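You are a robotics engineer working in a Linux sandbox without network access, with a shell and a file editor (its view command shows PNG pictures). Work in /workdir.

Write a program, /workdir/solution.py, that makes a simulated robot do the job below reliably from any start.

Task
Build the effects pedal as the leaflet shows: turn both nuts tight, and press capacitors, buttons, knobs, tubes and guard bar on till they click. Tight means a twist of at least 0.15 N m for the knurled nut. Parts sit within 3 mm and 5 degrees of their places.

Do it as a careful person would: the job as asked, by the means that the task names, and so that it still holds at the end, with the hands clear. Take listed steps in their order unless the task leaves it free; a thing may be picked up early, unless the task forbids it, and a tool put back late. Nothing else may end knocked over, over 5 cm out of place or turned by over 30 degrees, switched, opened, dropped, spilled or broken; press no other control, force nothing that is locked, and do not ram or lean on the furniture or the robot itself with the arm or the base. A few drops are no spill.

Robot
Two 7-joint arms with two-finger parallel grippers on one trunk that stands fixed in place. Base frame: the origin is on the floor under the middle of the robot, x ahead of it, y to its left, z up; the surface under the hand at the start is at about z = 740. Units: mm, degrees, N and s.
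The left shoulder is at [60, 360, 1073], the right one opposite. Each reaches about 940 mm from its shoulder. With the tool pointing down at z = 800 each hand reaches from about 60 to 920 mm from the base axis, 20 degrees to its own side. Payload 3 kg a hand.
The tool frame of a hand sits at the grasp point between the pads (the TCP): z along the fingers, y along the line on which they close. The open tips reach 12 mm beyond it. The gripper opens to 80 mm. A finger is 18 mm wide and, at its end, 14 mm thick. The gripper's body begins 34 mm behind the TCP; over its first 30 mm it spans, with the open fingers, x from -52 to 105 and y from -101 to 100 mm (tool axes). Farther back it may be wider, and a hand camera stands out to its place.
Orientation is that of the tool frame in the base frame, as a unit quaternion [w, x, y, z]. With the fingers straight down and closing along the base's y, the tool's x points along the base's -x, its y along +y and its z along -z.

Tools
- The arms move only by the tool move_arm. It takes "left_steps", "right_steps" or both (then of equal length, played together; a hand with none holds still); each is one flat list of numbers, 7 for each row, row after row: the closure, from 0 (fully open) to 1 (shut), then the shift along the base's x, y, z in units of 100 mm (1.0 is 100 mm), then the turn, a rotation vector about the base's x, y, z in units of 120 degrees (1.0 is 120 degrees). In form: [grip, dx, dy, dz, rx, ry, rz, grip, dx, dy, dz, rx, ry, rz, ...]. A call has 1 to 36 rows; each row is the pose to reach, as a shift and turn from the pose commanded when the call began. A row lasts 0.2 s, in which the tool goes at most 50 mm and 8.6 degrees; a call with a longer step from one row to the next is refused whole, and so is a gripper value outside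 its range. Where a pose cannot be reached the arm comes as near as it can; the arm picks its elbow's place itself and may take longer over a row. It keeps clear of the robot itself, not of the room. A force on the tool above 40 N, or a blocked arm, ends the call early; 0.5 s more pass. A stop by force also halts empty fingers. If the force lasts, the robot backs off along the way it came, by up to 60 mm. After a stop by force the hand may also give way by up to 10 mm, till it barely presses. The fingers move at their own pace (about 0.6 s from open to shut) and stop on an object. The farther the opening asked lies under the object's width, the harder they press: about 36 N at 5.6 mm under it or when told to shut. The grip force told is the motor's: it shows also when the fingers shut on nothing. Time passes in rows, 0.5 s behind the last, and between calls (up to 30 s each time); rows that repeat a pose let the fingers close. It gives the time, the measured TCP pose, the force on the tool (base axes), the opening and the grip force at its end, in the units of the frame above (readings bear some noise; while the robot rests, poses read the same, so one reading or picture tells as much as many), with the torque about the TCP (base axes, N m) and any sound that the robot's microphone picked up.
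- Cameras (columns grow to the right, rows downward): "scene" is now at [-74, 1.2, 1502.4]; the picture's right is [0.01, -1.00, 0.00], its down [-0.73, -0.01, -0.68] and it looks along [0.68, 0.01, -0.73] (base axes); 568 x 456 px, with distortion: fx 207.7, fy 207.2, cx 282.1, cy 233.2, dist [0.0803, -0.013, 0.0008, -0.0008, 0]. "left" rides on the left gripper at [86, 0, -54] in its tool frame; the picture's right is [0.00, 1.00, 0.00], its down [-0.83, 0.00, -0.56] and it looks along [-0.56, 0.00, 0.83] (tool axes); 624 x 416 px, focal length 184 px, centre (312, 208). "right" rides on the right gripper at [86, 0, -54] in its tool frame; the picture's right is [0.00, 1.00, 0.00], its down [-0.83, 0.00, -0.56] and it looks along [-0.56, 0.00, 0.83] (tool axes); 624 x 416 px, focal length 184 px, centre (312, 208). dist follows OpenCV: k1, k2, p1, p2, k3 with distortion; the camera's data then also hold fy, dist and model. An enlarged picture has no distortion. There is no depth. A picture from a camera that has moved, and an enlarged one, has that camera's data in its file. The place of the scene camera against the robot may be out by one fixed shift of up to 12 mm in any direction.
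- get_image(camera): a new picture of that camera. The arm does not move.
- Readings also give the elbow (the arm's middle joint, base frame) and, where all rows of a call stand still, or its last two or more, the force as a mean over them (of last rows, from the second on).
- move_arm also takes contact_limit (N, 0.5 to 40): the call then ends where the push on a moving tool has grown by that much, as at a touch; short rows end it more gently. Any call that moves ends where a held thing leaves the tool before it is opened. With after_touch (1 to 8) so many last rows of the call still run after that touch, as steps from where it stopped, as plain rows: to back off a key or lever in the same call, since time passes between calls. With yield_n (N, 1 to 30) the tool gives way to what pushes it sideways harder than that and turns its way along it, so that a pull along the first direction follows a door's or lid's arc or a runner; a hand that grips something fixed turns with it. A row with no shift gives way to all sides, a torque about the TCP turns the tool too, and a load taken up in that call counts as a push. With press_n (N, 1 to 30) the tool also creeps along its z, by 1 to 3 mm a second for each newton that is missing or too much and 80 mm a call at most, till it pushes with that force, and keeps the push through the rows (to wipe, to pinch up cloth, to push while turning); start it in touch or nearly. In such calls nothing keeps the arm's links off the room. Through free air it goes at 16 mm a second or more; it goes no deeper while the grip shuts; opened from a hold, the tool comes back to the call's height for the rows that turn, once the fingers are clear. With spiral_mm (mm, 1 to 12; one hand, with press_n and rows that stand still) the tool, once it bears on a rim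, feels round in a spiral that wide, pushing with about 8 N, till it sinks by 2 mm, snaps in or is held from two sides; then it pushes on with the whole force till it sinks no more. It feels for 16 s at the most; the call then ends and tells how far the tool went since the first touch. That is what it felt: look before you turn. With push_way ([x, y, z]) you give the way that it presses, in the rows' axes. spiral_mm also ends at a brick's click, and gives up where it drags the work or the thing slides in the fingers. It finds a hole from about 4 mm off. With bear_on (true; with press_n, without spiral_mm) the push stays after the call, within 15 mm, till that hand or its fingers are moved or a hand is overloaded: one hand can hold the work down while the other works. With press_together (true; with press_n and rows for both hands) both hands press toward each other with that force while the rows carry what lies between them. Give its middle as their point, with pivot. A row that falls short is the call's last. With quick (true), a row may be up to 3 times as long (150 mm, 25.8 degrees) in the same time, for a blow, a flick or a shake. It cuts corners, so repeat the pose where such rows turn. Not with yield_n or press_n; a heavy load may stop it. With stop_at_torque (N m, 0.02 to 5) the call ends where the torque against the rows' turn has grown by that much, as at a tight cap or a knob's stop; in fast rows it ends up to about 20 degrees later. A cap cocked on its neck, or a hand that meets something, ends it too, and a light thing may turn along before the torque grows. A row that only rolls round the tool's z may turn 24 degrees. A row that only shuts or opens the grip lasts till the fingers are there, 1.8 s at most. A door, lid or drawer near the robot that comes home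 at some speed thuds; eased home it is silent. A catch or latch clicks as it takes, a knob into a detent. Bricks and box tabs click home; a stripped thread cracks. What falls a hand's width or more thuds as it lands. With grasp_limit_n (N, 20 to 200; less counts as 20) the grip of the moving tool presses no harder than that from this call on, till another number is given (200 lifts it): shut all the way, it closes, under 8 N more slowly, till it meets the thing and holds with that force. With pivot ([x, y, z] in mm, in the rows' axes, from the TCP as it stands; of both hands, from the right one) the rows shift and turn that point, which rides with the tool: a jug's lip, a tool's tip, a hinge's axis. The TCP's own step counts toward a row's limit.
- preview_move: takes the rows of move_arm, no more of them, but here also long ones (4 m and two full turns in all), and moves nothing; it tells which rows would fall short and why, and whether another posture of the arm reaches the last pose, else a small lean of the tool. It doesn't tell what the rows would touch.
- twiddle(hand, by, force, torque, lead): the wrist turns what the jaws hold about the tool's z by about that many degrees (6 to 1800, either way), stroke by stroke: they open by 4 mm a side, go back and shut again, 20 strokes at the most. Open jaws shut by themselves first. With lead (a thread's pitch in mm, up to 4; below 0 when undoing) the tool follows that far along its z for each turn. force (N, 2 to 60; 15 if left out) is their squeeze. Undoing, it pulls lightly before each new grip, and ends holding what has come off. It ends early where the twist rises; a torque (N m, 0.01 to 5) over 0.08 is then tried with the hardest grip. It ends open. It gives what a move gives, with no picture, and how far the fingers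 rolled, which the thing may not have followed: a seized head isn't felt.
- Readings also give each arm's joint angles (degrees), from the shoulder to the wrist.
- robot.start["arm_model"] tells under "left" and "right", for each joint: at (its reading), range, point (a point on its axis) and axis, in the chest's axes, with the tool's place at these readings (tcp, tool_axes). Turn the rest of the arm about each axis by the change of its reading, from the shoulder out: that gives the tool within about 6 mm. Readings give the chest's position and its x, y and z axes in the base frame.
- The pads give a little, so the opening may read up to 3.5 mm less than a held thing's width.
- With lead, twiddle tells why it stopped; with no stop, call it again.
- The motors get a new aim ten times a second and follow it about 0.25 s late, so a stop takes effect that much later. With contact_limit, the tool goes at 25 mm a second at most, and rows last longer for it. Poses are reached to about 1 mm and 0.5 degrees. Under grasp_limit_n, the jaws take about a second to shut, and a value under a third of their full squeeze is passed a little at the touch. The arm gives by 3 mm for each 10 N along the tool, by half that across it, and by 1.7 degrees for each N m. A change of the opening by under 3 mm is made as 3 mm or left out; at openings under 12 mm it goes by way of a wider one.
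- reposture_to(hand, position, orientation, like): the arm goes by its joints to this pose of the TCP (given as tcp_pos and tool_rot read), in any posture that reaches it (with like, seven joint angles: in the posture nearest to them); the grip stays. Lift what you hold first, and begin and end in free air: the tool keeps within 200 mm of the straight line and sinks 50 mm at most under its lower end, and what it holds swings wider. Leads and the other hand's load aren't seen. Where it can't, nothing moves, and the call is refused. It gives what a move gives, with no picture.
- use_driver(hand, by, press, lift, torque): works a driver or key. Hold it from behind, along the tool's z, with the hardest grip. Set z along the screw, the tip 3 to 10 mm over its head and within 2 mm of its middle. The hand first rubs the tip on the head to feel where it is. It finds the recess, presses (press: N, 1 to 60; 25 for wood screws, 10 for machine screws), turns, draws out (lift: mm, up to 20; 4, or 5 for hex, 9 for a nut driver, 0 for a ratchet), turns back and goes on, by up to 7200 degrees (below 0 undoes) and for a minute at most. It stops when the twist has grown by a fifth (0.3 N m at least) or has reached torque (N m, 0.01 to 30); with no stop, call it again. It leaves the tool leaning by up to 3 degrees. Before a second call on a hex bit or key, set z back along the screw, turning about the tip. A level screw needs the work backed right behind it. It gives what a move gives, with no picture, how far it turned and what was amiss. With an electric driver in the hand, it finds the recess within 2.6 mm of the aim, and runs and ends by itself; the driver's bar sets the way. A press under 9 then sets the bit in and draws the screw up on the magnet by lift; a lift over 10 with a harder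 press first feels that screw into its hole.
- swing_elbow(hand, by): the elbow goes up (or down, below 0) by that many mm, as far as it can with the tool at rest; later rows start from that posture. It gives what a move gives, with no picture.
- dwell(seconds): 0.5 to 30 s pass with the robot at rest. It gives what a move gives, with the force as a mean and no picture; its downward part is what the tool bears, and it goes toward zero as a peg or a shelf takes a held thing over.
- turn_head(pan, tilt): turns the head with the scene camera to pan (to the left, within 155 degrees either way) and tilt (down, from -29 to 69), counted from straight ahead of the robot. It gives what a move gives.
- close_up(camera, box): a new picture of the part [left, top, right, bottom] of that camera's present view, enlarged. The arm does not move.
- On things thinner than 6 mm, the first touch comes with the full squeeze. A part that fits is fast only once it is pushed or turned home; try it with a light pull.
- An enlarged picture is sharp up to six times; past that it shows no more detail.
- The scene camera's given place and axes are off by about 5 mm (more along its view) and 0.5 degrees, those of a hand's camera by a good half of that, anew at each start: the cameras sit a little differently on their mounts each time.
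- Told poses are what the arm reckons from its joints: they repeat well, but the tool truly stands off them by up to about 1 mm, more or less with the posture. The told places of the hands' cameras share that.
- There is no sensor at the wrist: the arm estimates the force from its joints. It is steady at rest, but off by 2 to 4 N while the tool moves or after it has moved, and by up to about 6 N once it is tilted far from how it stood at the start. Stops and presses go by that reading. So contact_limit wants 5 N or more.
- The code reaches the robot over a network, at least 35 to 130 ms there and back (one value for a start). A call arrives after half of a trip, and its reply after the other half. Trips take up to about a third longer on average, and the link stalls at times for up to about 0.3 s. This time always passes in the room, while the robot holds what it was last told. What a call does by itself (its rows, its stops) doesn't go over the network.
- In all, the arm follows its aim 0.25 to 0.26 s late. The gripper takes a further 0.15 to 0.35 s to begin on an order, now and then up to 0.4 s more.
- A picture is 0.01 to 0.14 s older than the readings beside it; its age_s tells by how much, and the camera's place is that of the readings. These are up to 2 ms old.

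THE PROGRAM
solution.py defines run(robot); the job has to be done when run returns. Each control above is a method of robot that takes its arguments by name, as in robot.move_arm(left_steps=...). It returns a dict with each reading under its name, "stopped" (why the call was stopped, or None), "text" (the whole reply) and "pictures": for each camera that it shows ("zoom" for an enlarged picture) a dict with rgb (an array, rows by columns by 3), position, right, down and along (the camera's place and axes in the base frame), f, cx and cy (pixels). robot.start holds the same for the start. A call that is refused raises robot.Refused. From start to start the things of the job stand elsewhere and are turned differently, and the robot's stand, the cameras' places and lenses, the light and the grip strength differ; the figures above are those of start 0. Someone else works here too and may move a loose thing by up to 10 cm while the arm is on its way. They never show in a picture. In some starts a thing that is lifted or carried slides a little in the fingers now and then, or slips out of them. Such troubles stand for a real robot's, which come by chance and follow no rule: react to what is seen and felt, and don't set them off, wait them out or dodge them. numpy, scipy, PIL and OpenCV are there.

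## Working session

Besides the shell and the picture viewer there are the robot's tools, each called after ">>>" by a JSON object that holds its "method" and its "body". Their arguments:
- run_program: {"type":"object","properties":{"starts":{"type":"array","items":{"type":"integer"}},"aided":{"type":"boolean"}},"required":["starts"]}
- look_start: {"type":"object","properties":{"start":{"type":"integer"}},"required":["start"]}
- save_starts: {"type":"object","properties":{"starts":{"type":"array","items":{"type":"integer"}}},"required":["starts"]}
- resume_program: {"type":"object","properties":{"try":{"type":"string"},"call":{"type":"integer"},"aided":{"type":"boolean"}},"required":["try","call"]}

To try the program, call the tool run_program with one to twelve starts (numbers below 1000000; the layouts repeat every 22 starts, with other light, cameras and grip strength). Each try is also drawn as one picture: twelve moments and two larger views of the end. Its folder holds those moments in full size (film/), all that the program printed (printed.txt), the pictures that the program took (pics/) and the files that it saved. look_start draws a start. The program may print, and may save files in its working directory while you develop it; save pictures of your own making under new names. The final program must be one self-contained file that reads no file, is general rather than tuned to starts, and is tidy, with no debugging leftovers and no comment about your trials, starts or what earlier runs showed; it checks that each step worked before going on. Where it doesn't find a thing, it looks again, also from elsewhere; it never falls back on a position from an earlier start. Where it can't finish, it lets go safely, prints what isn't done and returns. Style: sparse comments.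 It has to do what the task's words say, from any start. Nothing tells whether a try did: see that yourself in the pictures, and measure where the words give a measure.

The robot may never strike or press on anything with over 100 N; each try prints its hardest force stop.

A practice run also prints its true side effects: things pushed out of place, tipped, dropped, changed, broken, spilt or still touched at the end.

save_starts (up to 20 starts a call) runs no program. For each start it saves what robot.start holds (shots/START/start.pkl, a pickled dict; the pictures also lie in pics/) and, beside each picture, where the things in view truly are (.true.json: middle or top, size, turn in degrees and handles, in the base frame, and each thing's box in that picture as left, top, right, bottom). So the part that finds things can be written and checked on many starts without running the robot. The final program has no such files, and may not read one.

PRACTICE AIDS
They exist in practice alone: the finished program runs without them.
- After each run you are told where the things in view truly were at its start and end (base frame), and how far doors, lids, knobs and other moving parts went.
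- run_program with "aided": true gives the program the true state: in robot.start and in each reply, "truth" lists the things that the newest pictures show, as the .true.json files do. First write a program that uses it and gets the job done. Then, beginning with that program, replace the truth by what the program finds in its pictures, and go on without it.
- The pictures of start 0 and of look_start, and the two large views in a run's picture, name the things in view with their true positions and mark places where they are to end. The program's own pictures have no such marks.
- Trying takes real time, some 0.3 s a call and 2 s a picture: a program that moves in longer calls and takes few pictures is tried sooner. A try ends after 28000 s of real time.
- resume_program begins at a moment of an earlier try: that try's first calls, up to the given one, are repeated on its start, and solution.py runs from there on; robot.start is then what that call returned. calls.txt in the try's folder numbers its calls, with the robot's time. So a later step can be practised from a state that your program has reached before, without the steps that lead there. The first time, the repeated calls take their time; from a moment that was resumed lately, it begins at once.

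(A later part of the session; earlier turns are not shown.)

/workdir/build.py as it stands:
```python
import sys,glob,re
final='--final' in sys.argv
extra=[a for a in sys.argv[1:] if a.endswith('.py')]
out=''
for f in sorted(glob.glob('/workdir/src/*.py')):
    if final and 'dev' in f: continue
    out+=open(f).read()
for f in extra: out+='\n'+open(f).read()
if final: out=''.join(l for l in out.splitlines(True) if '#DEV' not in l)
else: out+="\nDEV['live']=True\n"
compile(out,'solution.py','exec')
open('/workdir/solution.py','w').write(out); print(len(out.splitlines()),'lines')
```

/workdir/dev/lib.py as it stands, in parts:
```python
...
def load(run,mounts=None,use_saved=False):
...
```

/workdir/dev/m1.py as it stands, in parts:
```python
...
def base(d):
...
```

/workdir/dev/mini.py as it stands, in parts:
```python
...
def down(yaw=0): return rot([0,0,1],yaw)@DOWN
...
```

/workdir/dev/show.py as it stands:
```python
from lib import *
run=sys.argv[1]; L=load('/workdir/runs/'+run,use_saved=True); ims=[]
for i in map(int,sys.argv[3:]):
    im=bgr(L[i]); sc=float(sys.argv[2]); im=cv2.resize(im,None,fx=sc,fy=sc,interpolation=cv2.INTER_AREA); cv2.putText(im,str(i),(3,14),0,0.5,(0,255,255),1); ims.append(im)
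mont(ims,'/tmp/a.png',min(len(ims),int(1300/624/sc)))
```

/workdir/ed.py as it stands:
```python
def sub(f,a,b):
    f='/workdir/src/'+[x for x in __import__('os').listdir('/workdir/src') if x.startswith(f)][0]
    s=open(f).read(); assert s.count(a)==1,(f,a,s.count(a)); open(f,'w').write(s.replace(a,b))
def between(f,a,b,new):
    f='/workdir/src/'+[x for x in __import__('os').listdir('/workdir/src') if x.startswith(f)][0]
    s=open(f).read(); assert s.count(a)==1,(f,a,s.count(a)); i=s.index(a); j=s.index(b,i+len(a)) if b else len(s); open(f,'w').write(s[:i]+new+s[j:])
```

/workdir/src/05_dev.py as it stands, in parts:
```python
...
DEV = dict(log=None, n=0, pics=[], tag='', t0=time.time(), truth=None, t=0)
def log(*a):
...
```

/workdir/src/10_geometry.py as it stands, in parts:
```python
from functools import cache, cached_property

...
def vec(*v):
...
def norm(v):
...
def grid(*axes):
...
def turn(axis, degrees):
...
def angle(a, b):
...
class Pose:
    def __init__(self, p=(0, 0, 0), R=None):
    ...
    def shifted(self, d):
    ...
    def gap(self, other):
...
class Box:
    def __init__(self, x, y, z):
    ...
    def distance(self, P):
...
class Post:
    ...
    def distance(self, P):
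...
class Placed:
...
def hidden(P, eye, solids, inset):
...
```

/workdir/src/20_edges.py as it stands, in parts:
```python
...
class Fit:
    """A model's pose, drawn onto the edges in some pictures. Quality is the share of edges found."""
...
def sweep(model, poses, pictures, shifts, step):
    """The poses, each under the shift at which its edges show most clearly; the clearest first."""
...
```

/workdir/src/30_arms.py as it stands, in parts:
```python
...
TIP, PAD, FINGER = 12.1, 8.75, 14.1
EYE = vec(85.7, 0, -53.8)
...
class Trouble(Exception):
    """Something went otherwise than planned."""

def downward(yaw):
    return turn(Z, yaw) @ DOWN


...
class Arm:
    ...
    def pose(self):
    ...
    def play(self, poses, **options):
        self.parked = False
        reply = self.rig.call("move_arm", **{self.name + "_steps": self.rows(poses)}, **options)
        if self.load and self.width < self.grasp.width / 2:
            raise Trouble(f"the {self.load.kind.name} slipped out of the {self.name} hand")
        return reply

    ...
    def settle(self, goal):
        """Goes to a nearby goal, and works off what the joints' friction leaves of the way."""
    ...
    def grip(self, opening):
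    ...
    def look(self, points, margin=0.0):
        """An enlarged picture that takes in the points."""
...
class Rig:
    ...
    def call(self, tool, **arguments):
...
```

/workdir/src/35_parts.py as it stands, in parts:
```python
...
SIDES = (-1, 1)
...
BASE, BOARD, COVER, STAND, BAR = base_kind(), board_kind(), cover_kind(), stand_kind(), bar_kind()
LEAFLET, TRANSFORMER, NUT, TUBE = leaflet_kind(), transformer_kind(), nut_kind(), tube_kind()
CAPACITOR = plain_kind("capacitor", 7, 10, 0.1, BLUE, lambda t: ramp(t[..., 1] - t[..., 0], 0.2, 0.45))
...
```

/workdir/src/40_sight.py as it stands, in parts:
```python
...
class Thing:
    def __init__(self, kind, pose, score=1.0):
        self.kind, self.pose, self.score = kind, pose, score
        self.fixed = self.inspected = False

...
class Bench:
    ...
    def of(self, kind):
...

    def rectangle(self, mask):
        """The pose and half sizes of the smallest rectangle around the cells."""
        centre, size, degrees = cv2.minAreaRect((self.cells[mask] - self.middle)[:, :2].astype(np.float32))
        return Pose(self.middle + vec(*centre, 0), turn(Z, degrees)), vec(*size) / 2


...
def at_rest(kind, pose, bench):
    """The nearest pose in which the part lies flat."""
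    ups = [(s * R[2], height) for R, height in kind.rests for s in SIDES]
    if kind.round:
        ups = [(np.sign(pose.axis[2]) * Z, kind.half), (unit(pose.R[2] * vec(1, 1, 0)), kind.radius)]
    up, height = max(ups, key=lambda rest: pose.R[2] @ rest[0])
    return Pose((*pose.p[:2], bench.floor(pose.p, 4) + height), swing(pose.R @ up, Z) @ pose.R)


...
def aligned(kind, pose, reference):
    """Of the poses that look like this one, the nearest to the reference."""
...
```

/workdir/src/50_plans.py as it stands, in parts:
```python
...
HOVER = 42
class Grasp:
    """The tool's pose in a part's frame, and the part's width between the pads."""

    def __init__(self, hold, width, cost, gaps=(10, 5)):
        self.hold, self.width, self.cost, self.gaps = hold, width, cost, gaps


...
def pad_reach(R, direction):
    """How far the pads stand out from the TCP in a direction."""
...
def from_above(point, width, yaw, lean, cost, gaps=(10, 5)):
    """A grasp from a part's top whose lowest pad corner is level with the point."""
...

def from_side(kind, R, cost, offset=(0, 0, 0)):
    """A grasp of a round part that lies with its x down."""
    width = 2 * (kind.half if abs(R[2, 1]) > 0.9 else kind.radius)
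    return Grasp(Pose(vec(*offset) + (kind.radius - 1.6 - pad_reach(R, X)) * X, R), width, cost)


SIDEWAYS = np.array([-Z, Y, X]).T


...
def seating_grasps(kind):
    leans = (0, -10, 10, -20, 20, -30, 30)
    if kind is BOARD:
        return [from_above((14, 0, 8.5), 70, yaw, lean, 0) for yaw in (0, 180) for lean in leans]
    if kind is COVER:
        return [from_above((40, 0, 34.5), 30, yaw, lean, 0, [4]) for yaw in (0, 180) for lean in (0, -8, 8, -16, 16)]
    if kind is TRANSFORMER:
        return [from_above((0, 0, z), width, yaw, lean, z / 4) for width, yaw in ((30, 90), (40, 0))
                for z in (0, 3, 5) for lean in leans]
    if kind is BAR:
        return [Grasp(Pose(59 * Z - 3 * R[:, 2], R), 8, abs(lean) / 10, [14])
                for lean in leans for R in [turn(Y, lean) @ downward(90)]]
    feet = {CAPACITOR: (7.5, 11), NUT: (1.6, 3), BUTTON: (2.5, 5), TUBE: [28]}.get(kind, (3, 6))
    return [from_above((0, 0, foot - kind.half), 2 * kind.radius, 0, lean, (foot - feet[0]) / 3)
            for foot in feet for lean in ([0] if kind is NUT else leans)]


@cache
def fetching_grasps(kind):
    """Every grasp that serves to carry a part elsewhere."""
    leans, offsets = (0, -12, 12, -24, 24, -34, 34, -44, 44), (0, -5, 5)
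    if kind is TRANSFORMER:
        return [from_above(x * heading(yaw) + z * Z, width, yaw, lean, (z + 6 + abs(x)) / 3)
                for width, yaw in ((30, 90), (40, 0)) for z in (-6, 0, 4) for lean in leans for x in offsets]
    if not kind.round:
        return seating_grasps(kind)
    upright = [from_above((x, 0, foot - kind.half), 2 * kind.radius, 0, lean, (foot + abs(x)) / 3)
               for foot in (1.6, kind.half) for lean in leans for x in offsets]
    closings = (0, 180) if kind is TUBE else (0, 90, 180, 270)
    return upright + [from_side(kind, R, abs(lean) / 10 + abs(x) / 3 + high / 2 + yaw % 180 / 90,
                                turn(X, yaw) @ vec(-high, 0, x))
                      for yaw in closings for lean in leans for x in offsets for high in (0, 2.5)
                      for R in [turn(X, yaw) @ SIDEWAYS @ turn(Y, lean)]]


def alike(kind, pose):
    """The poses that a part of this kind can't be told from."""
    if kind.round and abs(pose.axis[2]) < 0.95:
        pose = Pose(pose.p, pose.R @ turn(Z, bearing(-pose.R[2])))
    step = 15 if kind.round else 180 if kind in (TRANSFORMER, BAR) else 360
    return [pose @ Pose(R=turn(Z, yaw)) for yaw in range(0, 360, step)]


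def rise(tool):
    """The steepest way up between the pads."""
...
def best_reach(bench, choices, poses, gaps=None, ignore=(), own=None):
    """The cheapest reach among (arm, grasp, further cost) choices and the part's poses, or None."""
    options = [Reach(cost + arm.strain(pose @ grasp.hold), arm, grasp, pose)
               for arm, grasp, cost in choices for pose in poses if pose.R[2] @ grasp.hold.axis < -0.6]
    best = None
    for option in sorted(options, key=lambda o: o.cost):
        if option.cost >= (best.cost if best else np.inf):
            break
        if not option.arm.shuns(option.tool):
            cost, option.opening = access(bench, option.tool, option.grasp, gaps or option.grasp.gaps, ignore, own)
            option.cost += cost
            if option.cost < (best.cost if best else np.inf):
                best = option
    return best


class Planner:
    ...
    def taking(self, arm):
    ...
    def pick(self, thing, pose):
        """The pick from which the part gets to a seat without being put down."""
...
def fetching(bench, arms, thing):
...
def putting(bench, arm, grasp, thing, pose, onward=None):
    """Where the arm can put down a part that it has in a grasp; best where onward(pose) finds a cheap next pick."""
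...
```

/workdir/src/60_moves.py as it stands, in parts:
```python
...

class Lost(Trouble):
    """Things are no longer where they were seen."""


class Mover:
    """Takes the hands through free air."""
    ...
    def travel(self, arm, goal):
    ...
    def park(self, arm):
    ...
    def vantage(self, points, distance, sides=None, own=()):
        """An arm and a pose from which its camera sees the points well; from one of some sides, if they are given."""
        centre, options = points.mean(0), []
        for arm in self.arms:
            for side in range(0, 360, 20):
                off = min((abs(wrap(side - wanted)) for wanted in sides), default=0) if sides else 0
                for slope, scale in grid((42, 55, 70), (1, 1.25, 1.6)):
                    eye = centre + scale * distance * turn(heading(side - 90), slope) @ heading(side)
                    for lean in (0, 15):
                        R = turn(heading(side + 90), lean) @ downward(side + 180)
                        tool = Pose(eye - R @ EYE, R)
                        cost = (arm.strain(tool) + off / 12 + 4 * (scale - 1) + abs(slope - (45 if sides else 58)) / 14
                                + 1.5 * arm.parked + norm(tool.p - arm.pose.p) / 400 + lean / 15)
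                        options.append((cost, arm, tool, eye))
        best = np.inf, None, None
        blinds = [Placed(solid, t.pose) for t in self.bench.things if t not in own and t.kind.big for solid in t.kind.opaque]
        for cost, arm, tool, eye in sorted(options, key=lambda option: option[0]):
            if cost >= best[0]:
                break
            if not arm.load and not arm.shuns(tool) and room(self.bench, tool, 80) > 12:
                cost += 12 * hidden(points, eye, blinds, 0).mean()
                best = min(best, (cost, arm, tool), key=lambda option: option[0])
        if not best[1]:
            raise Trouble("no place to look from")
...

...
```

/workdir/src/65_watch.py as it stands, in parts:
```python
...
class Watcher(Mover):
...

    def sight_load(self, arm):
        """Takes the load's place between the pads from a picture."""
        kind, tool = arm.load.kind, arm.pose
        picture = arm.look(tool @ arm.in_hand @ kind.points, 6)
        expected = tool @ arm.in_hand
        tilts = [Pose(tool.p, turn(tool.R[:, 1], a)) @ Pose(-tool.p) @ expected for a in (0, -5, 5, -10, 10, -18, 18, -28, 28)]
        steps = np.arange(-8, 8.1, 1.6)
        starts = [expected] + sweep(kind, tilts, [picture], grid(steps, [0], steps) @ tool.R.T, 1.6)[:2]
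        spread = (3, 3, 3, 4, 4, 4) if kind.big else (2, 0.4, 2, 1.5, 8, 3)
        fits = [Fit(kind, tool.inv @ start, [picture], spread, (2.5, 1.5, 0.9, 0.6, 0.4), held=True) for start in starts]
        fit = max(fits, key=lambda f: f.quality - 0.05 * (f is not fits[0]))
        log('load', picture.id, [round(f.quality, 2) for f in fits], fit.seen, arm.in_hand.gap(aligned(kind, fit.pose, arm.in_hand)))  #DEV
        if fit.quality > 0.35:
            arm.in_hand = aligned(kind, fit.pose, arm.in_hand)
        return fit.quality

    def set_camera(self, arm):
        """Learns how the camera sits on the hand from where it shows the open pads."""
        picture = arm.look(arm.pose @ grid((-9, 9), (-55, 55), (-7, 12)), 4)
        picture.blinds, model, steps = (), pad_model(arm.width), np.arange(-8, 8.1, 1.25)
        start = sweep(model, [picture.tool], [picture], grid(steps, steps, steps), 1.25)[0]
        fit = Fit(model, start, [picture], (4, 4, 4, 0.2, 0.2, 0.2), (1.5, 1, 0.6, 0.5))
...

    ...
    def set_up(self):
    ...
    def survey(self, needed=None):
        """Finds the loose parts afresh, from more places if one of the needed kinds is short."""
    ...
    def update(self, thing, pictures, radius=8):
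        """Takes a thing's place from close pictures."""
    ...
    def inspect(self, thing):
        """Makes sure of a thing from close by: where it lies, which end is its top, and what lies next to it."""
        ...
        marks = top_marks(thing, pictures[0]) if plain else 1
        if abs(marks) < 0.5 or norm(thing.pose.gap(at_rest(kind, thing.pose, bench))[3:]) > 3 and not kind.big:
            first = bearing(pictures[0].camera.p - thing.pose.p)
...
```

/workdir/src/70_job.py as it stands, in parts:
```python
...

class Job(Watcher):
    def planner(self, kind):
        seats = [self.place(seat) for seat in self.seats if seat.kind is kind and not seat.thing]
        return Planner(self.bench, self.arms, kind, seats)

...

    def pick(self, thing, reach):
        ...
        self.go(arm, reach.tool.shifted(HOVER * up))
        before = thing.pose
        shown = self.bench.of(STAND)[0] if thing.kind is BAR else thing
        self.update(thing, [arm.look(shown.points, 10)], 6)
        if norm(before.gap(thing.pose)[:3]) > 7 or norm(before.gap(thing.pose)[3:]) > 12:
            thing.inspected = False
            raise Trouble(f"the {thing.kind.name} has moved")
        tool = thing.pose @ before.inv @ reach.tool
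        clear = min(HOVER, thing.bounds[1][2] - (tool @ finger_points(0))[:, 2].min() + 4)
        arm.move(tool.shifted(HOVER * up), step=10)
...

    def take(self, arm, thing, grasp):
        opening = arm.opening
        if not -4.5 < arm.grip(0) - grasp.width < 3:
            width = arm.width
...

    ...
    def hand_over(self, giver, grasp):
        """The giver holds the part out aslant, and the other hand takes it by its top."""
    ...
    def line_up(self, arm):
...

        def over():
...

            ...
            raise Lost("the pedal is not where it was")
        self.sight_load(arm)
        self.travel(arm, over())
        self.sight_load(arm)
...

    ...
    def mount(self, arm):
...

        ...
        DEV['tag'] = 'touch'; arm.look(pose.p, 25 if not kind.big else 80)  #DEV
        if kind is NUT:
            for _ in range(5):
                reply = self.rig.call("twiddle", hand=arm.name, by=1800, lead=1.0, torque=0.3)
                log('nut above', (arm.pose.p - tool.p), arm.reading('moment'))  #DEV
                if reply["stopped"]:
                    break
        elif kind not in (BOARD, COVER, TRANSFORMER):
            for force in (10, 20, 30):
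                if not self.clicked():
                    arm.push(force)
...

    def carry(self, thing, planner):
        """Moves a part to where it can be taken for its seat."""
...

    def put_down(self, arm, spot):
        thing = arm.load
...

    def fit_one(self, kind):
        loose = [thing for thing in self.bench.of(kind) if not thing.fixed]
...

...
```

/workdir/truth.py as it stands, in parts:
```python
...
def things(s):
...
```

```bash
cd /workdir; python lg.py 009_start1 top 270 440 'marks|stock|pedal|member' | grep -E '^(load|pick|see|PLAN)' | cut -c1-130; python dev/show.py 009_start1 0.5 90 91 93 113 114 116 127 128; python -c "
import truth
for t in truth.things(1): print(t['name'],t['size'],end='; ')"
```

```text
see button [87] 0.95 [717.1 -59.1 756.8] [0.6 0.6 0.2 -1.4 -1.4 0] tilt 0.08
PLAN button [717.1 -59.1 756.8] ('right',(0.2),33.0)
see button [88] 0.95 [715.9 -57.6 756.5] [-1.3 1.6 -0.3 0.3 -0.1 -0] tilt 0.23
pick button right short -0.49 [-0.4 -0.6 0.5 0.1 -0 0.2]
load 90 [0.89,0.77,0.67] 0.46 [-2 0.6 0.4 -0.8 -1.6 -0]
load 91 [1.0,1.0,1.0] 0.44 [1.2 -0.3 -1.2 0.6 2.1 -0]
see button [95] 0.88 [397.9 -56.4 751.7] [0.6 0.4 -0 -0 -0.7 -0.7] tilt 89.82
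see button [95,96] 0.6 [397.2 -56.6 752.3] [-0.7 -0.3 0.6 -0 -0.2 -0.3] tilt 90.38
PLAN button [397.2 -56.6 752.3] None
see button [97] 0.61 [397.2 -57.2 751.2] [-0 -0.6 -1.1 0 0.4 1] tilt 90.02
pick button left short 0.04 [-0.1 -0 -0 0.1 -0 -0.2]
load 98 [0.97,0.55,0.06] 0.46 [-0.8 0.2 -0.5 -0 0.2 -0.5]
see button [99] 0.95 [489.4 -0.3 760.6] [0.1 0.2 -0.2 0 0.1 -1.2] tilt 89.99
PLAN button [489.4 -0.3 760.6] ('right',(1.7),33.0)
see button [100] 0.96 [489.6 0.3 760.5] [0.2 0.6 -0 -0 -0 0.9] tilt 89.96
pick button right short 0.38 [-0.2 0 -0.4 0 0.3 -0.1]
load 101 [0.86,0.53,0.59] 0.52 [-0.8 1 -0.5 -0 4.7 -1.6]
load 105 [0.99,0.61,0.76] 0.56 [-0 0.4 0.3 0 4.2 -0]
load 106 [1.0,0.99,1.0] 0.54 [0.4 -0.2 -0.3 0.3 0.5 -0]
see cream knob [110] 0.92 [706.8 85 758.2] [0.9 0 -0.5 38.1 79.1 -0.3] tilt 0.24
PLAN cream knob [706.8 85 758.2] ('left',(0.7),29.0)
see cream knob [111] 0.91 [707.4 84.9 758.1] [0.6 -0 -0.1 0.1 -0.4 0] tilt 0.18
pick cream knob left short -0.53 [-0.3 0.2 0.5 0.2 0 0.2]
load 113 [0.96,0.95,0.94] 0.44 [0.8 -0.3 -0.4 0.2 -1.8 0]
load 114 [0.95,0.95,0.58] 0.44 [-0.2 0.1 0.1 0.1 -1 0]
see yellow knob [118] 0.85 [626.8 -202.9 757.9] [-0.5 0.3 -0 0.6 2.3 0] tilt 0.29
PLAN yellow knob [626.8 -202.9 757.9] ('right',(0.4),29.0)
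see yellow knob [119] 0.94 [627.4 -203.3 758.1] [0.6 -0.5 0.2 -0.4 -0.2 -0] tilt 0.21
pick yellow knob right short 0.61 [-0.2 -0.7 -0.6 -0 0.3 -0.3]
load 121 [0.92,0.9,0.7] 0.46 [-0.3 0.9 -0.5 -0.4 -3.2 -0]
load 122 [0.9,0.89,0.89] 0.48 [-0.2 0.2 -0.3 0 1.8 -0]
see teal knob [126] 0.63 [626.2 -61 757.9] [-0.9 0 0.2 0.4 3.8 0] tilt 0.45
PLAN teal knob [626.2 -61 757.9] ('left',(1.0),29.0)
see teal knob [127] 0.0 [620.2 -61 757.9] [-6 0 0 -0.4 -0.1 0] tilt 0.0
circuit board [136.0, 56.0, 43.0]; transformer [40.0, 30.0, 24.0]; pedal cover [160.0, 124.0, 47.0]; blue capacitor [14.0, 14.0, 20.0]; blue capacitor [14.0, 14.0, 20.0]; knurled nut [24.0, 24.0, 10.0]; knurled nut [24.0, 24.0, 10.0]; foot button [23.0, 23.0, 15.0]; foot button [23.0, 23.0, 15.0]; cream knob [19.0, 19.0, 17.0]; yellow knob [19.0, 19.0, 17.0]; teal knob [19.0, 19.0, 17.0]; amplifier tube [21.0, 20.0, 57.0]; amplifier tube [21.0, 20.0, 57.0]; guard bar [127.0, 11.0, 63.0]; pedal base [160.0, 124.0, 68.0]; 
```

View /tmp/a.png

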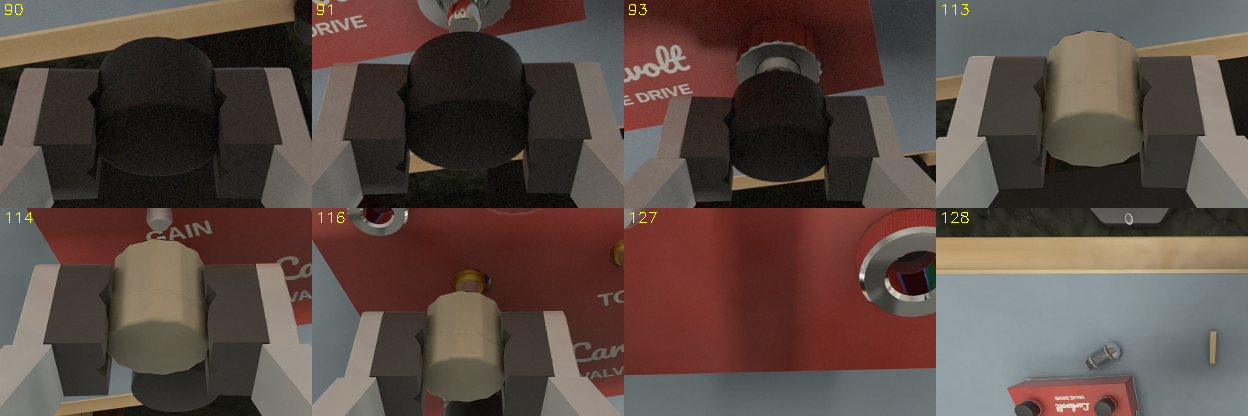

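```bash
cd /workdir; python - <<'E'
from ed import *
# ---- plans
sub('50','''        return [from_above((40, 0, 34.5), 30, yaw, lean, 0, [4]) for yaw in (0, 180) for lean in (0, -8, 8, -16, 16)]
''','''        return [from_above((40, 0, 34.5), 30, 180, lean, 0, [4]) for lean in (0, -8, 8, -16, 16)]
''')
between('50','def from_side(','SIDEWAYS =','''def from_side(kind, R, cost, offset=(0, 0, 0)):
    """A grasp of a round part that lies with its x down."""
    skew = abs(R[2, 1])
    width = 2 * kind.half + 3 * (kind is TUBE) if skew > 0.9 else 2 * (kind.radius + PAD * skew) / np.sqrt(1 - skew ** 2)
    return Grasp(Pose(vec(*offset) + (kind.radius - 1.6 - pad_reach(R, X)) * X, R), width, cost, skewed=0.1 < skew < 0.9)


''')
sub('50','''    def __init__(self, hold, width, cost, gaps=(10, 5)):
        self.hold, self.width, self.cost, self.gaps = hold, width, cost, gaps
''','''    def __init__(self, hold, width, cost, gaps=(10, 5), skewed=False):
        self.hold, self.width, self.cost, self.gaps = hold, width, cost, gaps
        self.least = width - (16 if skewed else 4.5)
''')
between('50','    if not kind.round:\n        return seating_grasps(kind)','def alike(','''    if kind is COVER:
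        return seating_grasps(kind) + [from_above((40, 0, 34.5), 30, 0, lean, 0, [4]) for lean in (0, -8, 8)]
    if not kind.round:
        return seating_grasps(kind)
    upright = [from_above((x, 0, foot - kind.half), 2 * kind.radius, 0, lean, (foot + abs(x)) / 3)
               for foot in (1.6, kind.half) for lean in leans for x in offsets]
    sides = {0: (0, 0), 90: (1, 0)}
    if kind is TUBE:
        sides = {0: (0, 0), 90: (3, 1.5), 30: (4, 0), 150: (4, 0)}
    return upright + [from_side(kind, R, cost + abs(lean) / 10 + abs(x) / 3 + high / 2,
                                turn(X, yaw) @ vec(-high, 0, x) + centre * Z)
                      for side, (cost, centre) in sides.items() for yaw in (side, side + 180) for lean in leans
                      for x in (offsets + (-12, 12) if kind is TUBE and not side else [0] if kind is TUBE else offsets)
                      for high in (0, 2.5) for R in [turn(X, yaw) @ SIDEWAYS @ turn(Y, lean)]]


''')
sub('50','''            option.cost += cost
            if option.cost <''','''            option.cost += cost
            if own and np.isfinite(cost):
                eye = option.tool.shifted(HOVER * rise(option.tool)) @ EYE
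                option.cost += 6 * bench.screened(option.pose @ own.kind.points, eye, [own])
            if option.cost <''')
sub('40','''    def rectangle(self, mask):''','''    def screened(self, P, eye, own):
        """The share of the points that large things hide from the eye."""
        near = [t for t in self.things if t.kind.big and t not in own and norm(t.pose.p - P[0]) < 300]
        return float(hidden(P, eye, [Placed(solid, t.pose) for t in near for solid in t.kind.opaque], 0).mean())

    def rectangle(self, mask):''')
sub('60','''        blinds = [Placed(solid, t.pose) for t in self.bench.things if t not in own and t.kind.big for solid in t.kind.opaque]
''','')
sub('60','cost += 12 * hidden(points, eye, blinds, 0).mean()','cost += 12 * self.bench.screened(points, eye, own)')
sub('40','''    ups = [(s * R[2], height) for R, height in kind.rests for s in SIDES]
''','''    ups = [(s * R[2], height) for R, height in kind.rests or [(np.eye(3), 3)] for s in SIDES]
''')
# ---- slips
sub('30','''def downward(yaw):''','''class Lost(Trouble):
    """Things are no longer where they were seen."""


def downward(yaw):''')
sub('60','''class Lost(Trouble):
    """Things are no longer where they were seen."""


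''','')
sub('30','''        if self.load and self.width < self.grasp.width / 2:
            raise Trouble(f"the {self.load.kind.name} slipped out of the {self.name} hand")
''','''        if self.load and (self.width < self.grasp.least / 2 or "left the tool" in (reply["stopped"] or "")):
            name, self.load = self.load.kind.name, None
            raise Lost(f"the {name} slipped out of the {self.name} hand")
''')
between('65','    def sight_load(','    def set_camera(','''    def sight_load(self, arm):
        """Takes the load's place between the pads from a picture."""
        kind, tool = arm.load.kind, arm.pose
        expected = tool @ arm.in_hand
        picture = arm.look(expected @ kind.points, 6)
        spread = (3, 3, 3, 4, 4, 4) if kind.big else (0.2, 0.1, 0.2, 0.2, 0.2, 0.2)
        fit = Fit(kind, arm.in_hand, [picture], spread, (2, 1.2, 0.8, 0.5), held=True)
        log('load', picture.id, kind.name, fit.quality, fit.seen, arm.in_hand.gap(aligned(kind, fit.pose, arm.in_hand)))  #DEV
        if fit.quality < 0.7:
            tilts = [Pose(tool.p, turn(tool.R[:, 1], a)) @ Pose(-tool.p) @ expected for a in (0, -6, 6, -12, 12, -20, 20, -30, 30)]
            steps = np.arange(-9.6, 9.7, 1.6)
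            spread = (3, 3, 3, 4, 4, 4) if kind.big else (1, 0.2, 1, 0.5, 2, 0.5)
            for start in sweep(kind, tilts, [picture], grid(steps, [0], steps) @ tool.R.T, 1.6)[:3]:
                other = Fit(kind, tool.inv @ start, [picture], spread, (2, 1.2, 0.8, 0.5), held=True)
                if other.quality > max(fit.quality + 0.2, 0.55):
                    fit = other
                    log('SLID', fit.quality, fit.seen, arm.in_hand.gap(aligned(kind, fit.pose, arm.in_hand)))  #DEV
        if fit.quality > 0.45:
            arm.in_hand = aligned(kind, fit.pose, arm.in_hand)

''')
sub('65','''        if abs(marks) < 0.5 or norm(thing.pose.gap(at_rest(kind, thing.pose, bench))[3:]) > 3 and not kind.big:''','''        if abs(marks) < 0.5 or not kind.big and norm(thing.pose.gap(at_rest(kind, thing.pose, bench))[3:]) > 3:''')
# ---- job
between('70','''        before = thing.pose
''','''        tool = thing.pose @''','''        before = thing.pose
        shown = self.bench.of(STAND)[0] if thing.kind is BAR else thing
        if self.bench.screened(shown.points, arm.pose @ EYE, [thing, shown]) < 0.3:
            self.update(thing, [arm.look(shown.points, 10)], 6)
        if norm(before.gap(thing.pose)[:3]) > 7 or norm(before.gap(thing.pose)[3:]) > 12:
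            thing.inspected = False
            raise Trouble(f"the {thing.kind.name} has moved")
''')
sub('70','''        if not -4.5 < arm.grip(0) - grasp.width < 3:''','''        if not grasp.least < arm.grip(0) < grasp.width + 3:''')
sub('70','''        self.sight_load(arm)
        self.travel(arm, over())''','''        self.travel(arm, over())''')
between('70','''        if kind is NUT:
            for _ in range(5):''','''        elif kind not in''','''        if kind is NUT:
            for by in (360, 900, 900, 900, 900, 900):
                reply = self.rig.call("twiddle", hand=arm.name, by=by, lead=2 if by < 900 else 1, torque=0.3)
                log('nut above', (arm.pose.p - tool.p), arm.width)  #DEV
                if reply["stopped"]:
                    break
                arm.opening = arm.width
                arm.settle(Pose(tool.p + 1.2 * Z, arm.pose.R))
''')
between('70','    def fit_one(self',None,'''    def loose(self, kind):
        return [thing for thing in self.bench.of(kind) if not thing.fixed]

    def fit_one(self, kind):
        """Takes one part of a kind a stage further: to its seat, or to where it can be taken for it."""
        if not self.loose(kind):
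            raise Lost(f"no {kind.name} has been found")
        planner = self.planner(kind)
        thing = min(self.loose(kind), key=lambda t: t.setbacks - t.score - t.inspected / 2)
        self.current = thing
        if not thing.inspected:
            self.inspect(thing)
        reach = planner.pick(thing, thing.pose)
        log('PLAN', kind.name, thing.pose.p, reach and (reach.arm.name, round(float(reach.cost), 1), reach.opening), 't', DEV['t'])  #DEV
        if not reach or reach.cost > 14 and not thing.carried:
            return self.carry(thing, planner)
        lying = planner.lying(thing.pose)
        self.pick(thing, reach)
        arm = reach.arm
        if lying:
            arm = self.hand_over(arm, planner.taking(self.rig.other(arm)).grasp)
        self.mount(arm)

    def clear_around(self):
        """Moves away the small parts that the hands couldn't get at once the pedal has grown."""
        for thing in [t for t in self.bench.things if t.kind.round and not t.fixed and t.kind is not CAPACITOR]:
            if self.base.distance(thing.points).min() < 100:
                grown, hosts = copy(self.bench), {BASE: self.base.pose}
                grown.things = [t for t in self.bench.things if t.fixed or t.kind.round or t.kind in (STAND, BAR)]
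                for seat in self.seats[:max(k for k, s in enumerate(self.seats) if s.kind is thing.kind)]:
                    hosts[seat.kind] = hosts[seat.host] @ seat.place
                    grown.things.append(Thing(seat.kind, hosts[seat.kind]))
                reach = fetching(grown, self.arms, thing)
                if not reach or reach.cost > 12:
                    log('CLEAR', thing.kind.name, thing.pose.p, reach and reach.cost)  #DEV
                    self.current = thing
                    self.inspect(thing)
                    self.carry(thing, None, grown)

    def recover(self, trouble, kind):
        """Frees the hands, and looks at the bench again if it has changed."""
        log('TROUBLE', trouble)  #DEV
        if self.current:
            self.current.setbacks += 1
        for arm in self.arms:
            if arm.load:
                spot = putting(self.bench, arm, arm.grasp, arm.load, arm.pose @ arm.in_hand)
                if not spot:
                    raise Trouble(f"there is no place for the {arm.load.kind.name}")
                self.put_down(arm, spot)
        if isinstance(trouble, Lost):
            self.survey([STAND if kind is BAR else kind])

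    def persist(self, action, kind):
        try:
            action()
        except Trouble as trouble:
            for _ in range(3):
                try:
                    return self.recover(trouble, kind)
                except Trouble as further:
                    trouble = further if isinstance(further, Lost) else trouble
            raise trouble

    def work(self):
        self.set_up()
        self.persist(self.clear_around, BOARD)
        for kind in dict.fromkeys(seat.kind for seat in self.seats):
            seats = [seat for seat in self.seats if seat.kind is kind]
            for _ in range(4 + 4 * len(seats)):
                if not all(seat.thing for seat in seats):
                    self.persist(lambda: self.fit_one(kind), kind)
            if not all(seat.thing for seat in seats):
                log('GAVE UP', kind.name)  #DEV
                if kind in (BOARD, COVER): return  #DEV
        for arm in self.arms:
            self.park(arm)


def run(robot):
    job = Job(robot)
    try:
        job.work()
    except Trouble as trouble:
        print("Not done:", trouble)
    print("Missing:", [seat.kind.name for seat in job.seats if not seat.thing], round(time.time() - DEV['t0']))
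''')
between('70','    def carry(self','    def put_down(','''    def carry(self, thing, planner, bench=None):
        """Moves a part to where it can be taken for its seat."""
        reach = fetching(self.bench, self.arms, thing)
        if not reach:
            raise Trouble(f"there is no way to take the {thing.kind.name}")
        if bench:
            bench = copy(bench)
            bench.things = bench.things + [t for t in self.bench.things if t not in bench.things]
        spot = putting(bench or self.bench, reach.arm, reach.grasp, thing, reach.pose,
                       planner and (lambda pose: planner.pick(thing, pose)))
        if not spot:
            raise Trouble(f"there is no place for the {thing.kind.name}")
        log('CARRY', reach.arm.name, reach.cost, reach.opening, 'lean', angle(reach.tool.axis, -Z), 'to', spot.pose.p)  #DEV
        self.pick(thing, reach)
        self.put_down(reach.arm, spot)
        thing.carried = True

''')
sub('70','''class Job(Watcher):
''','''class Job(Watcher):
    current = None

''')
sub('40','self.fixed = self.inspected = False','self.fixed = self.inspected = self.carried = False\n        self.setbacks = 0')
sub('10','from functools import','from copy import copy\nfrom functools import')
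E
python build.py
```

```text
2048 lines
```

>>> {"method": "run_program", "body": {"starts": [0,2,5,9,13,14]}}

```text
start 0: the program ran to its end; ended at 1275 s after 551 calls; force stops 0; side effects: none; picture: runs/010_start0/film.png
truly, at the start (base frame, mm): circuit board middle [557.0, 211.0, 777.0], turned 63.0 degrees; transformer middle [524.0, -37.0, 761.0], turned 139.0 degrees; pedal cover middle [690.0, 185.0, 772.0], turned -90.0 degrees; blue capacitor middle [772.0, -10.0, 756.0], turned 145.0 degrees; blue capacitor middle [723.0, 53.0, 756.0], turned 123.0 degrees; knurled nut middle [533.0, -301.0, 754.0], turned 96.0 degrees; knurled nut middle [477.0, -332.0, 754.0], turned -31.0 degrees; foot button middle [755.0, -173.0, 756.0], turned 64.0 degrees; foot button middle [672.0, -335.0, 756.0], turned 96.0 degrees; cream knob middle [481.0, -246.0, 757.0], turned -93.0 degrees; yellow knob middle [792.0, -274.0, 757.0], turned -60.0 degrees; teal knob middle [829.0, -319.0, 749.0], turned -103.0 degrees; amplifier tube middle [483.0, -104.0, 759.0], turned -49.0 degrees; amplifier tube middle [705.0, -274.0, 759.0], turned 110.0 degrees; guard bar middle [740.0, -290.0, 783.0], turned -90.0 degrees; pedal base middle [655.0, -60.0, 783.0], turned -90.0 degrees
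truly, at the end (base frame, mm): circuit board middle [683.0, -63.0, 787.0], turned -90.0 degrees; transformer middle [622.0, -63.0, 772.0], turned -90.0 degrees; pedal cover middle [657.0, -63.0, 778.0], turned -90.0 degrees; blue capacitor middle [697.0, -10.0, 779.0], turned 95.0 degrees; blue capacitor middle [697.0, -116.0, 779.0], turned 131.0 degrees; knurled nut middle [621.0, -10.0, 802.0], turned -66.0 degrees; knurled nut middle [620.0, -114.0, 802.0], turned 172.0 degrees; foot button middle [645.0, 9.0, 808.0], turned 89.0 degrees; foot button middle [620.0, -114.0, 816.0], turned 171.0 degrees; cream knob middle [664.0, -19.0, 807.0], turned -47.0 degrees; yellow knob middle [664.0, -63.0, 807.0], turned 15.0 degrees; teal knob middle [829.0, -319.0, 749.0], turned -103.0 degrees; amplifier tube middle [697.0, -87.0, 811.0], turned -43.0 degrees; amplifier tube middle [689.0, -29.0, 811.0], turned -155.0 degrees; guard bar middle [697.0, -63.0, 827.0], turned -90.0 degrees; blue plug middle [921.0, -547.0, 746.0], turned 90.0 degrees
Missing: ['teal knob'] 1508

start 2: the program ran to its end; ended at 371 s after 213 calls; force stops 0; side effects: none; picture: runs/010_start2/film.png
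truly, at the start (base frame, mm): circuit board middle [470.0, 158.0, 777.0], turned 146.0 degrees; transformer middle [602.0, 65.0, 761.0], turned -80.0 degrees; pedal cover middle [640.0, 185.0, 772.0], turned -90.0 degrees; blue capacitor middle [643.0, -300.0, 756.0], turned -68.0 degrees; blue capacitor middle [730.0, 77.0, 756.0], turned 22.0 degrees; knurled nut middle [569.0, -246.0, 754.0], turned -115.0 degrees; knurled nut middle [575.0, -301.0, 754.0], turned 31.0 degrees; foot button middle [444.0, -123.0, 756.0], turned -98.0 degrees; foot button middle [404.0, -173.0, 752.0], turned -9.0 degrees; cream knob middle [735.0, -142.0, 757.0], turned 66.0 degrees; yellow knob middle [436.0, -256.0, 757.0], turned 78.0 degrees; teal knob middle [659.0, -178.0, 757.0], turned 74.0 degrees; amplifier tube middle [456.0, -29.0, 759.0], turned -164.0 degrees; amplifier tube middle [705.0, -62.0, 759.0], turned 136.0 degrees; guard bar middle [690.0, -290.0, 783.0], turned -90.0 degrees; pedal base middle [605.0, -60.0, 783.0], turned -90.0 degrees
truly, at the end (base frame, mm): circuit board middle [631.0, -63.0, 787.0], turned -92.0 degrees; transformer middle [572.0, -61.0, 772.0], turned -92.0 degrees; pedal cover middle [640.0, 185.0, 772.0], turned -90.0 degrees; blue capacitor middle [645.0, -15.0, 780.0], turned -95.0 degrees; blue capacitor middle [643.0, -117.0, 779.0], turned -50.0 degrees; knurled nut middle [569.0, -246.0, 754.0], turned -115.0 degrees; knurled nut middle [575.0, -301.0, 754.0], turned 31.0 degrees; foot button middle [444.0, -123.0, 756.0], turned -98.0 degrees; foot button middle [404.0, -173.0, 752.0], turned -9.0 degrees; cream knob middle [735.0, -142.0, 757.0], turned 66.0 degrees; yellow knob middle [436.0, -256.0, 757.0],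 turned 78.0 degrees; teal knob middle [659.0, -178.0, 757.0], turned 74.0 degrees; amplifier tube middle [457.0, -29.0, 759.0], turned -164.0 degrees; amplifier tube middle [705.0, -62.0, 759.0], turned 136.0 degrees; guard bar middle [690.0, -290.0, 783.0], turned -90.0 degrees; pedal base middle [606.0, -62.0, 783.0], turned -92.0 degrees
Missing: ['cover', 'nut', 'nut', 'button', 'button', 'cream knob', 'yellow knob', 'teal knob', 'tube', 'tube', 'guard bar'] 385

start 5: the program ran to its end; ended at 335 s after 195 calls; force stops 0; side effects: none; picture: runs/010_start5/film.png
truly, at the start (base frame, mm): circuit board middle [600.0, 235.0, 778.0], turned -90.0 degrees; transformer middle [767.0, -130.0, 761.0], turned -2.0 degrees; pedal cover middle [740.0, 235.0, 772.0], turned -90.0 degrees; blue capacitor middle [550.0, 26.0, 756.0], turned -59.0 degrees; blue capacitor middle [579.0, 135.0, 756.0], turned -45.0 degrees; knurled nut middle [686.0, 123.0, 754.0], turned -165.0 degrees; knurled nut middle [592.0, -75.0, 754.0], turned -61.0 degrees; foot button middle [835.0, -65.0, 756.0], turned -71.0 degrees; foot button middle [525.0, -80.0, 756.0], turned -178.0 degrees; cream knob middle [625.0, -202.0, 757.0], turned 141.0 degrees; yellow knob middle [755.0, -262.0, 757.0], turned -70.0 degrees; teal knob middle [816.0, 52.0, 757.0], turned -85.0 degrees; amplifier tube middle [581.0, -121.0, 759.0], turned -93.0 degrees; amplifier tube middle [683.0, -174.0, 759.0], turned -43.0 degrees; guard bar middle [790.0, -240.0, 783.0], turned -90.0 degrees; pedal base middle [705.0, -10.0, 783.0], turned -90.0 degrees
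truly, at the end (base frame, mm): circuit board middle [732.0, -9.0, 787.0], turned -90.0 degrees; transformer middle [672.0, -8.0, 772.0], turned -90.0 degrees; pedal cover middle [740.0, 235.0, 772.0], turned -90.0 degrees; blue capacitor middle [758.0, 84.0, 759.0], turned 88.0 degrees; blue capacitor middle [746.0, -62.0, 779.0], turned 112.0 degrees; knurled nut middle [686.0, 123.0, 754.0], turned -165.0 degrees; knurled nut middle [592.0, -75.0, 754.0], turned -61.0 degrees; foot button middle [835.0, -65.0, 756.0], turned -71.0 degrees; foot button middle [525.0, -80.0, 756.0], turned -178.0 degrees; cream knob middle [625.0, -202.0, 757.0], turned 141.0 degrees; yellow knob middle [755.0, -262.0, 757.0], turned -70.0 degrees; teal knob middle [575.0, -19.0, 757.0], turned -115.0 degrees; amplifier tube middle [582.0, -121.0, 759.0], turned -93.0 degrees; amplifier tube middle [683.0, -174.0, 759.0], turned -43.0 degrees; guard bar middle [790.0, -240.0, 783.0], turned -90.0 degrees; pedal base middle [705.0, -8.0, 783.0], turned -90.0 degrees
Missing: ['cover', 'nut', 'nut', 'button', 'button', 'cream knob', 'yellow knob', 'teal knob', 'tube', 'tube', 'guard bar'] 326

start 9: the program ran to its end; ended at 373 s after 208 calls; force stops 0; side effects: none; picture: runs/010_start9/film.png
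truly, at the start (base frame, mm): circuit board middle [293.0, 268.0, 770.0], turned 76.0 degrees; transformer middle [421.0, 137.0, 761.0], turned -68.0 degrees; pedal cover middle [496.0, 283.0, 772.0], turned -138.0 degrees; blue capacitor middle [563.0, 70.0, 756.0], turned -12.0 degrees; blue capacitor middle [275.0, 28.0, 756.0], turned 0.0 degrees; knurled nut middle [277.0, -90.0, 754.0], turned 145.0 degrees; knurled nut middle [390.0, -239.0, 754.0], turned -49.0 degrees; foot button middle [283.0, -179.0, 756.0], turned -66.0 degrees; foot button middle [338.0, -91.0, 756.0], turned -107.0 degrees; cream knob middle [584.0, -12.0, 757.0], turned 124.0 degrees; yellow knob middle [269.0, -22.0, 757.0], turned 43.0 degrees; teal knob middle [506.0, -137.0, 757.0], turned -159.0 degrees; amplifier tube middle [549.0, -77.0, 759.0], turned 86.0 degrees; amplifier tube middle [278.0, -296.0, 759.0], turned 84.0 degrees; guard bar middle [540.0, -240.0, 783.0], turned -90.0 degrees; pedal base middle [455.0, -10.0, 783.0], turned -90.0 degrees
truly, at the end (base frame, mm): circuit board middle [480.0, -10.0, 787.0], turned -90.0 degrees; transformer middle [421.0, -10.0, 772.0], turned 90.0 degrees; pedal cover middle [496.0, 283.0, 772.0], turned -138.0 degrees; blue capacitor middle [490.0, -59.0, 784.0], turned 112.0 degrees; blue capacitor middle [494.0, 43.0, 780.0], turned 56.0 degrees; knurled nut middle [277.0, -90.0, 754.0], turned 145.0 degrees; knurled nut middle [390.0, -239.0, 754.0], turned -49.0 degrees; foot button middle [283.0, -179.0, 756.0], turned -66.0 degrees; foot button middle [338.0, -91.0, 756.0], turned -107.0 degrees; cream knob middle [584.0, -12.0, 757.0], turned 124.0 degrees; yellow knob middle [269.0, -22.0, 757.0], turned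 43.0 degrees; teal knob middle [506.0, -137.0, 757.0], turned -159.0 degrees; amplifier tube middle [549.0, -77.0, 759.0], turned 86.0 degrees; amplifier tube middle [278.0, -296.0, 759.0], turned 84.0 degrees; guard bar middle [540.0, -240.0, 783.0], turned -90.0 degrees; purple plug middle [721.0, -567.0, 746.0], turned 90.0 degrees
Missing: ['cover', 'nut', 'nut', 'button', 'button', 'cream knob', 'yellow knob', 'teal knob', 'tube', 'tube', 'guard bar'] 369

start 13: the program ran to its end; ended at 17 s after 7 calls; force stops 0; side effects: none; picture: runs/010_start13/film.png
truly, at the start (base frame, mm): circuit board middle [654.0, 142.0, 770.0], turned -170.0 degrees; transformer middle [681.0, -207.0, 761.0], turned -1.0 degrees; pedal cover middle [786.0, 276.0, 772.0], turned 170.0 degrees; blue capacitor middle [753.0, 109.0, 756.0], turned 93.0 degrees; blue capacitor middle [588.0, -96.0, 756.0], turned -33.0 degrees; knurled nut middle [876.0, -299.0, 754.0], turned 174.0 degrees; knurled nut middle [888.0, -135.0, 754.0], turned -127.0 degrees; foot button middle [569.0, -3.0, 756.0], turned -128.0 degrees; foot button middle [756.0, -235.0, 756.0], turned 153.0 degrees; cream knob middle [551.0, -160.0, 749.0], turned 86.0 degrees; yellow knob middle [711.0, -257.0, 757.0], turned -146.0 degrees; teal knob middle [645.0, -128.0, 757.0], turned -164.0 degrees; amplifier tube middle [785.0, -124.0, 759.0], turned -136.0 degrees; amplifier tube middle [862.0, -57.0, 759.0], turned -58.0 degrees; guard bar middle [840.0, -240.0, 783.0], turned -90.0 degrees; pedal base middle [755.0, -10.0, 783.0], turned -90.0 degrees
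truly, at the end (base frame, mm): circuit board middle [654.0, 142.0, 770.0], turned -170.0 degrees; transformer middle [681.0, -207.0, 761.0], turned -1.0 degrees; pedal cover middle [786.0, 276.0, 772.0], turned 170.0 degrees; blue capacitor middle [753.0, 109.0, 756.0], turned 93.0 degrees; blue capacitor middle [588.0, -96.0, 756.0], turned -33.0 degrees; knurled nut middle [876.0, -299.0, 754.0], turned 174.0 degrees; knurled nut middle [888.0, -135.0, 754.0], turned -127.0 degrees; foot button middle [569.0, -3.0, 756.0], turned -128.0 degrees; foot button middle [756.0, -235.0, 756.0], turned 153.0 degrees; cream knob middle [551.0, -160.0, 749.0], turned 86.0 degrees; yellow knob middle [711.0, -257.0, 757.0], turned -146.0 degrees; teal knob middle [645.0, -128.0, 757.0], turned -164.0 degrees; amplifier tube middle [785.0, -124.0, 759.0], turned -136.0 degrees; amplifier tube middle [862.0, -57.0, 759.0], turned -58.0 degrees; guard bar middle [840.0, -240.0, 783.0], turned -90.0 degrees; pedal base middle [755.0, -10.0, 783.0], turned -90.0 degrees
Not done: the left arm did not get to its place
Missing: ['circuit board', 'transformer', 'capacitor', 'capacitor', 'cover', 'nut', 'nut', 'button', 'button', 'cream knob', 'yellow knob', 'teal knob', 'tube', 'tube', 'guard bar'] 22

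start 14: the program ran to its end; ended at 368 s after 213 calls; force stops 0; side effects: fuzz capacitor1 is still touched; picture: runs/010_start14/film.png
truly, at the start (base frame, mm): circuit board middle [500.0, 235.0, 778.0], turned -90.0 degrees; transformer middle [426.0, 60.0, 761.0], turned 135.0 degrees; pedal cover middle [640.0, 235.0, 772.0], turned -90.0 degrees; blue capacitor middle [557.0, 128.0, 756.0], turned 40.0 degrees; blue capacitor middle [639.0, -190.0, 756.0], turned 91.0 degrees; knurled nut middle [457.0, 120.0, 754.0], turned -40.0 degrees; knurled nut middle [704.0, -94.0, 754.0], turned 100.0 degrees; foot button middle [428.0, -43.0, 756.0], turned 3.0 degrees; foot button middle [703.0, -8.0, 756.0], turned -161.0 degrees; cream knob middle [731.0, -226.0, 757.0], turned 178.0 degrees; yellow knob middle [416.0, -233.0, 757.0], turned -129.0 degrees; teal knob middle [732.0, 129.0, 757.0], turned -60.0 degrees; amplifier tube middle [591.0, -241.0, 759.0], turned 3.0 degrees; amplifier tube middle [498.0, -247.0, 759.0], turned 88.0 degrees; guard bar middle [690.0, -240.0, 783.0], turned -90.0 degrees; pedal base middle [605.0, -10.0, 783.0], turned -90.0 degrees
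truly, at the end (base frame, mm): circuit board middle [631.0, -10.0, 787.0], turned -90.0 degrees; transformer middle [571.0, -10.0, 772.0], turned -90.0 degrees; pedal cover middle [640.0, 235.0, 772.0], turned -90.0 degrees; blue capacitor middle [645.0, 43.0, 779.0], turned 49.0 degrees; blue capacitor middle [590.0, -10.0, 891.0], turned -70.0 degrees; knurled nut middle [457.0, 120.0, 754.0], turned -40.0 degrees; knurled nut middle [704.0, -94.0, 754.0], turned 100.0 degrees; foot button middle [428.0, -43.0, 756.0], turned 3.0 degrees; foot button middle [703.0, -8.0, 756.0], turned -161.0 degrees; cream knob middle [731.0, -226.0, 757.0], turned 178.0 degrees; yellow knob middle [416.0, -233.0, 757.0], turned -129.0 degrees; teal knob middle [732.0, 129.0, 757.0], turned -60.0 degrees; amplifier tube middle [591.0, -241.0, 759.0], turned 3.0 degrees; amplifier tube middle [498.0, -247.0, 759.0], turned 88.0 degrees; guard bar middle [690.0, -240.0, 783.0], turned -90.0 degrees; pedal base middle [606.0, -10.0, 783.0], turned -90.0 degrees
Not done: the fingers shut at 0 mm on the capacitor
Missing: ['capacitor', 'cover', 'nut', 'nut', 'button', 'button', 'cream knob', 'yellow knob', 'teal knob', 'tube', 'tube', 'guard bar'] 373
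```

```bash
cd /workdir; for s in 0 2 5 9 13 14; do echo == $s; grep -E '^(TROUBLE|GAVE|CLEAR|CARRY|SLID|tight|refused)' runs/010_start$s/log.txt | cut -c1-110 | uniq -c | head -24; done
```

```text
== 0
      1 CARRY left 2.6 30 lean 15.0 to [540.   20.6 756.3]
      1 TROUBLE the fingers shut at 0 mm on the capacitor
      1 CARRY left 2.07 30 lean 0.01 to [540.   20.6 756.3]
      1 SLID 0.8 0.52 [-5.8  0.1  4.7  0.1  2.1 -0. ]
      1 SLID 1.0 0.48 [ 0.9  0.1 -1.3 -0.   0.8 -0. ]
      1 SLID 0.59 0.46 [-3.6 -0.   1.3 -0.  -6.8 -0. ]
      1 SLID 0.9 0.42 [ 0.6  0.2 -1.4 -0.  11.3  0. ]
      8 TROUBLE there is no way to take the teal knob
      1 GAVE UP teal knob
      1 CARRY right 2.86 30.6 lean 22.71 to [525.   35.6 759.6]
== 2
      1 SLID 0.64 0.57 [-2.4  0.1  4.8 -0.1 28.  -0. ]
      4 TROUBLE the fingers met something beside the cover
      4 TROUBLE there is no place for the cover
      1 GAVE UP cover
== 5
      1 CLEAR teal knob [816.8  52.5 757.6] 12.68
      1 CARRY left 3.48 29.0 lean 12.33 to [575.1 -19.5 757.9]
      1 SLID 0.92 0.48 [-5.4 -0.4  3.3 -0.1 -9.1  0.1]
      1 SLID 0.72 0.53 [-6.8  0.5  4.6 -0.4 -0.9  0. ]
      1 TROUBLE the fingers met something beside the cover
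      7 TROUBLE there is no place for the cover
      1 GAVE UP cover
== 9
      1 SLID 0.8 0.5 [ -8.4   0.1   4.5   0.  -19.2  -0. ]
      3 TROUBLE the fingers met something beside the cover
      5 TROUBLE there is no place for the cover
      1 GAVE UP cover
== 13
      1 tight route -0.32 14
== 14
      1 TROUBLE the transformer slipped out of the left hand
      1 CARRY left 2.43 30 lean 0.1 to [490.   -4.6 756. ]
      1 TROUBLE the capacitor slipped out of the left hand
      1 SLID 0.99 0.38 [-1.8  0.4  1.1 -0.  -2.3 -0.1]
      1 SLID 0.7 0.55 [-10.2  -0.2   5.8  -0.  -10.5  -0.1]
      3 TROUBLE the fingers shut at 0 mm on the capacitor
```

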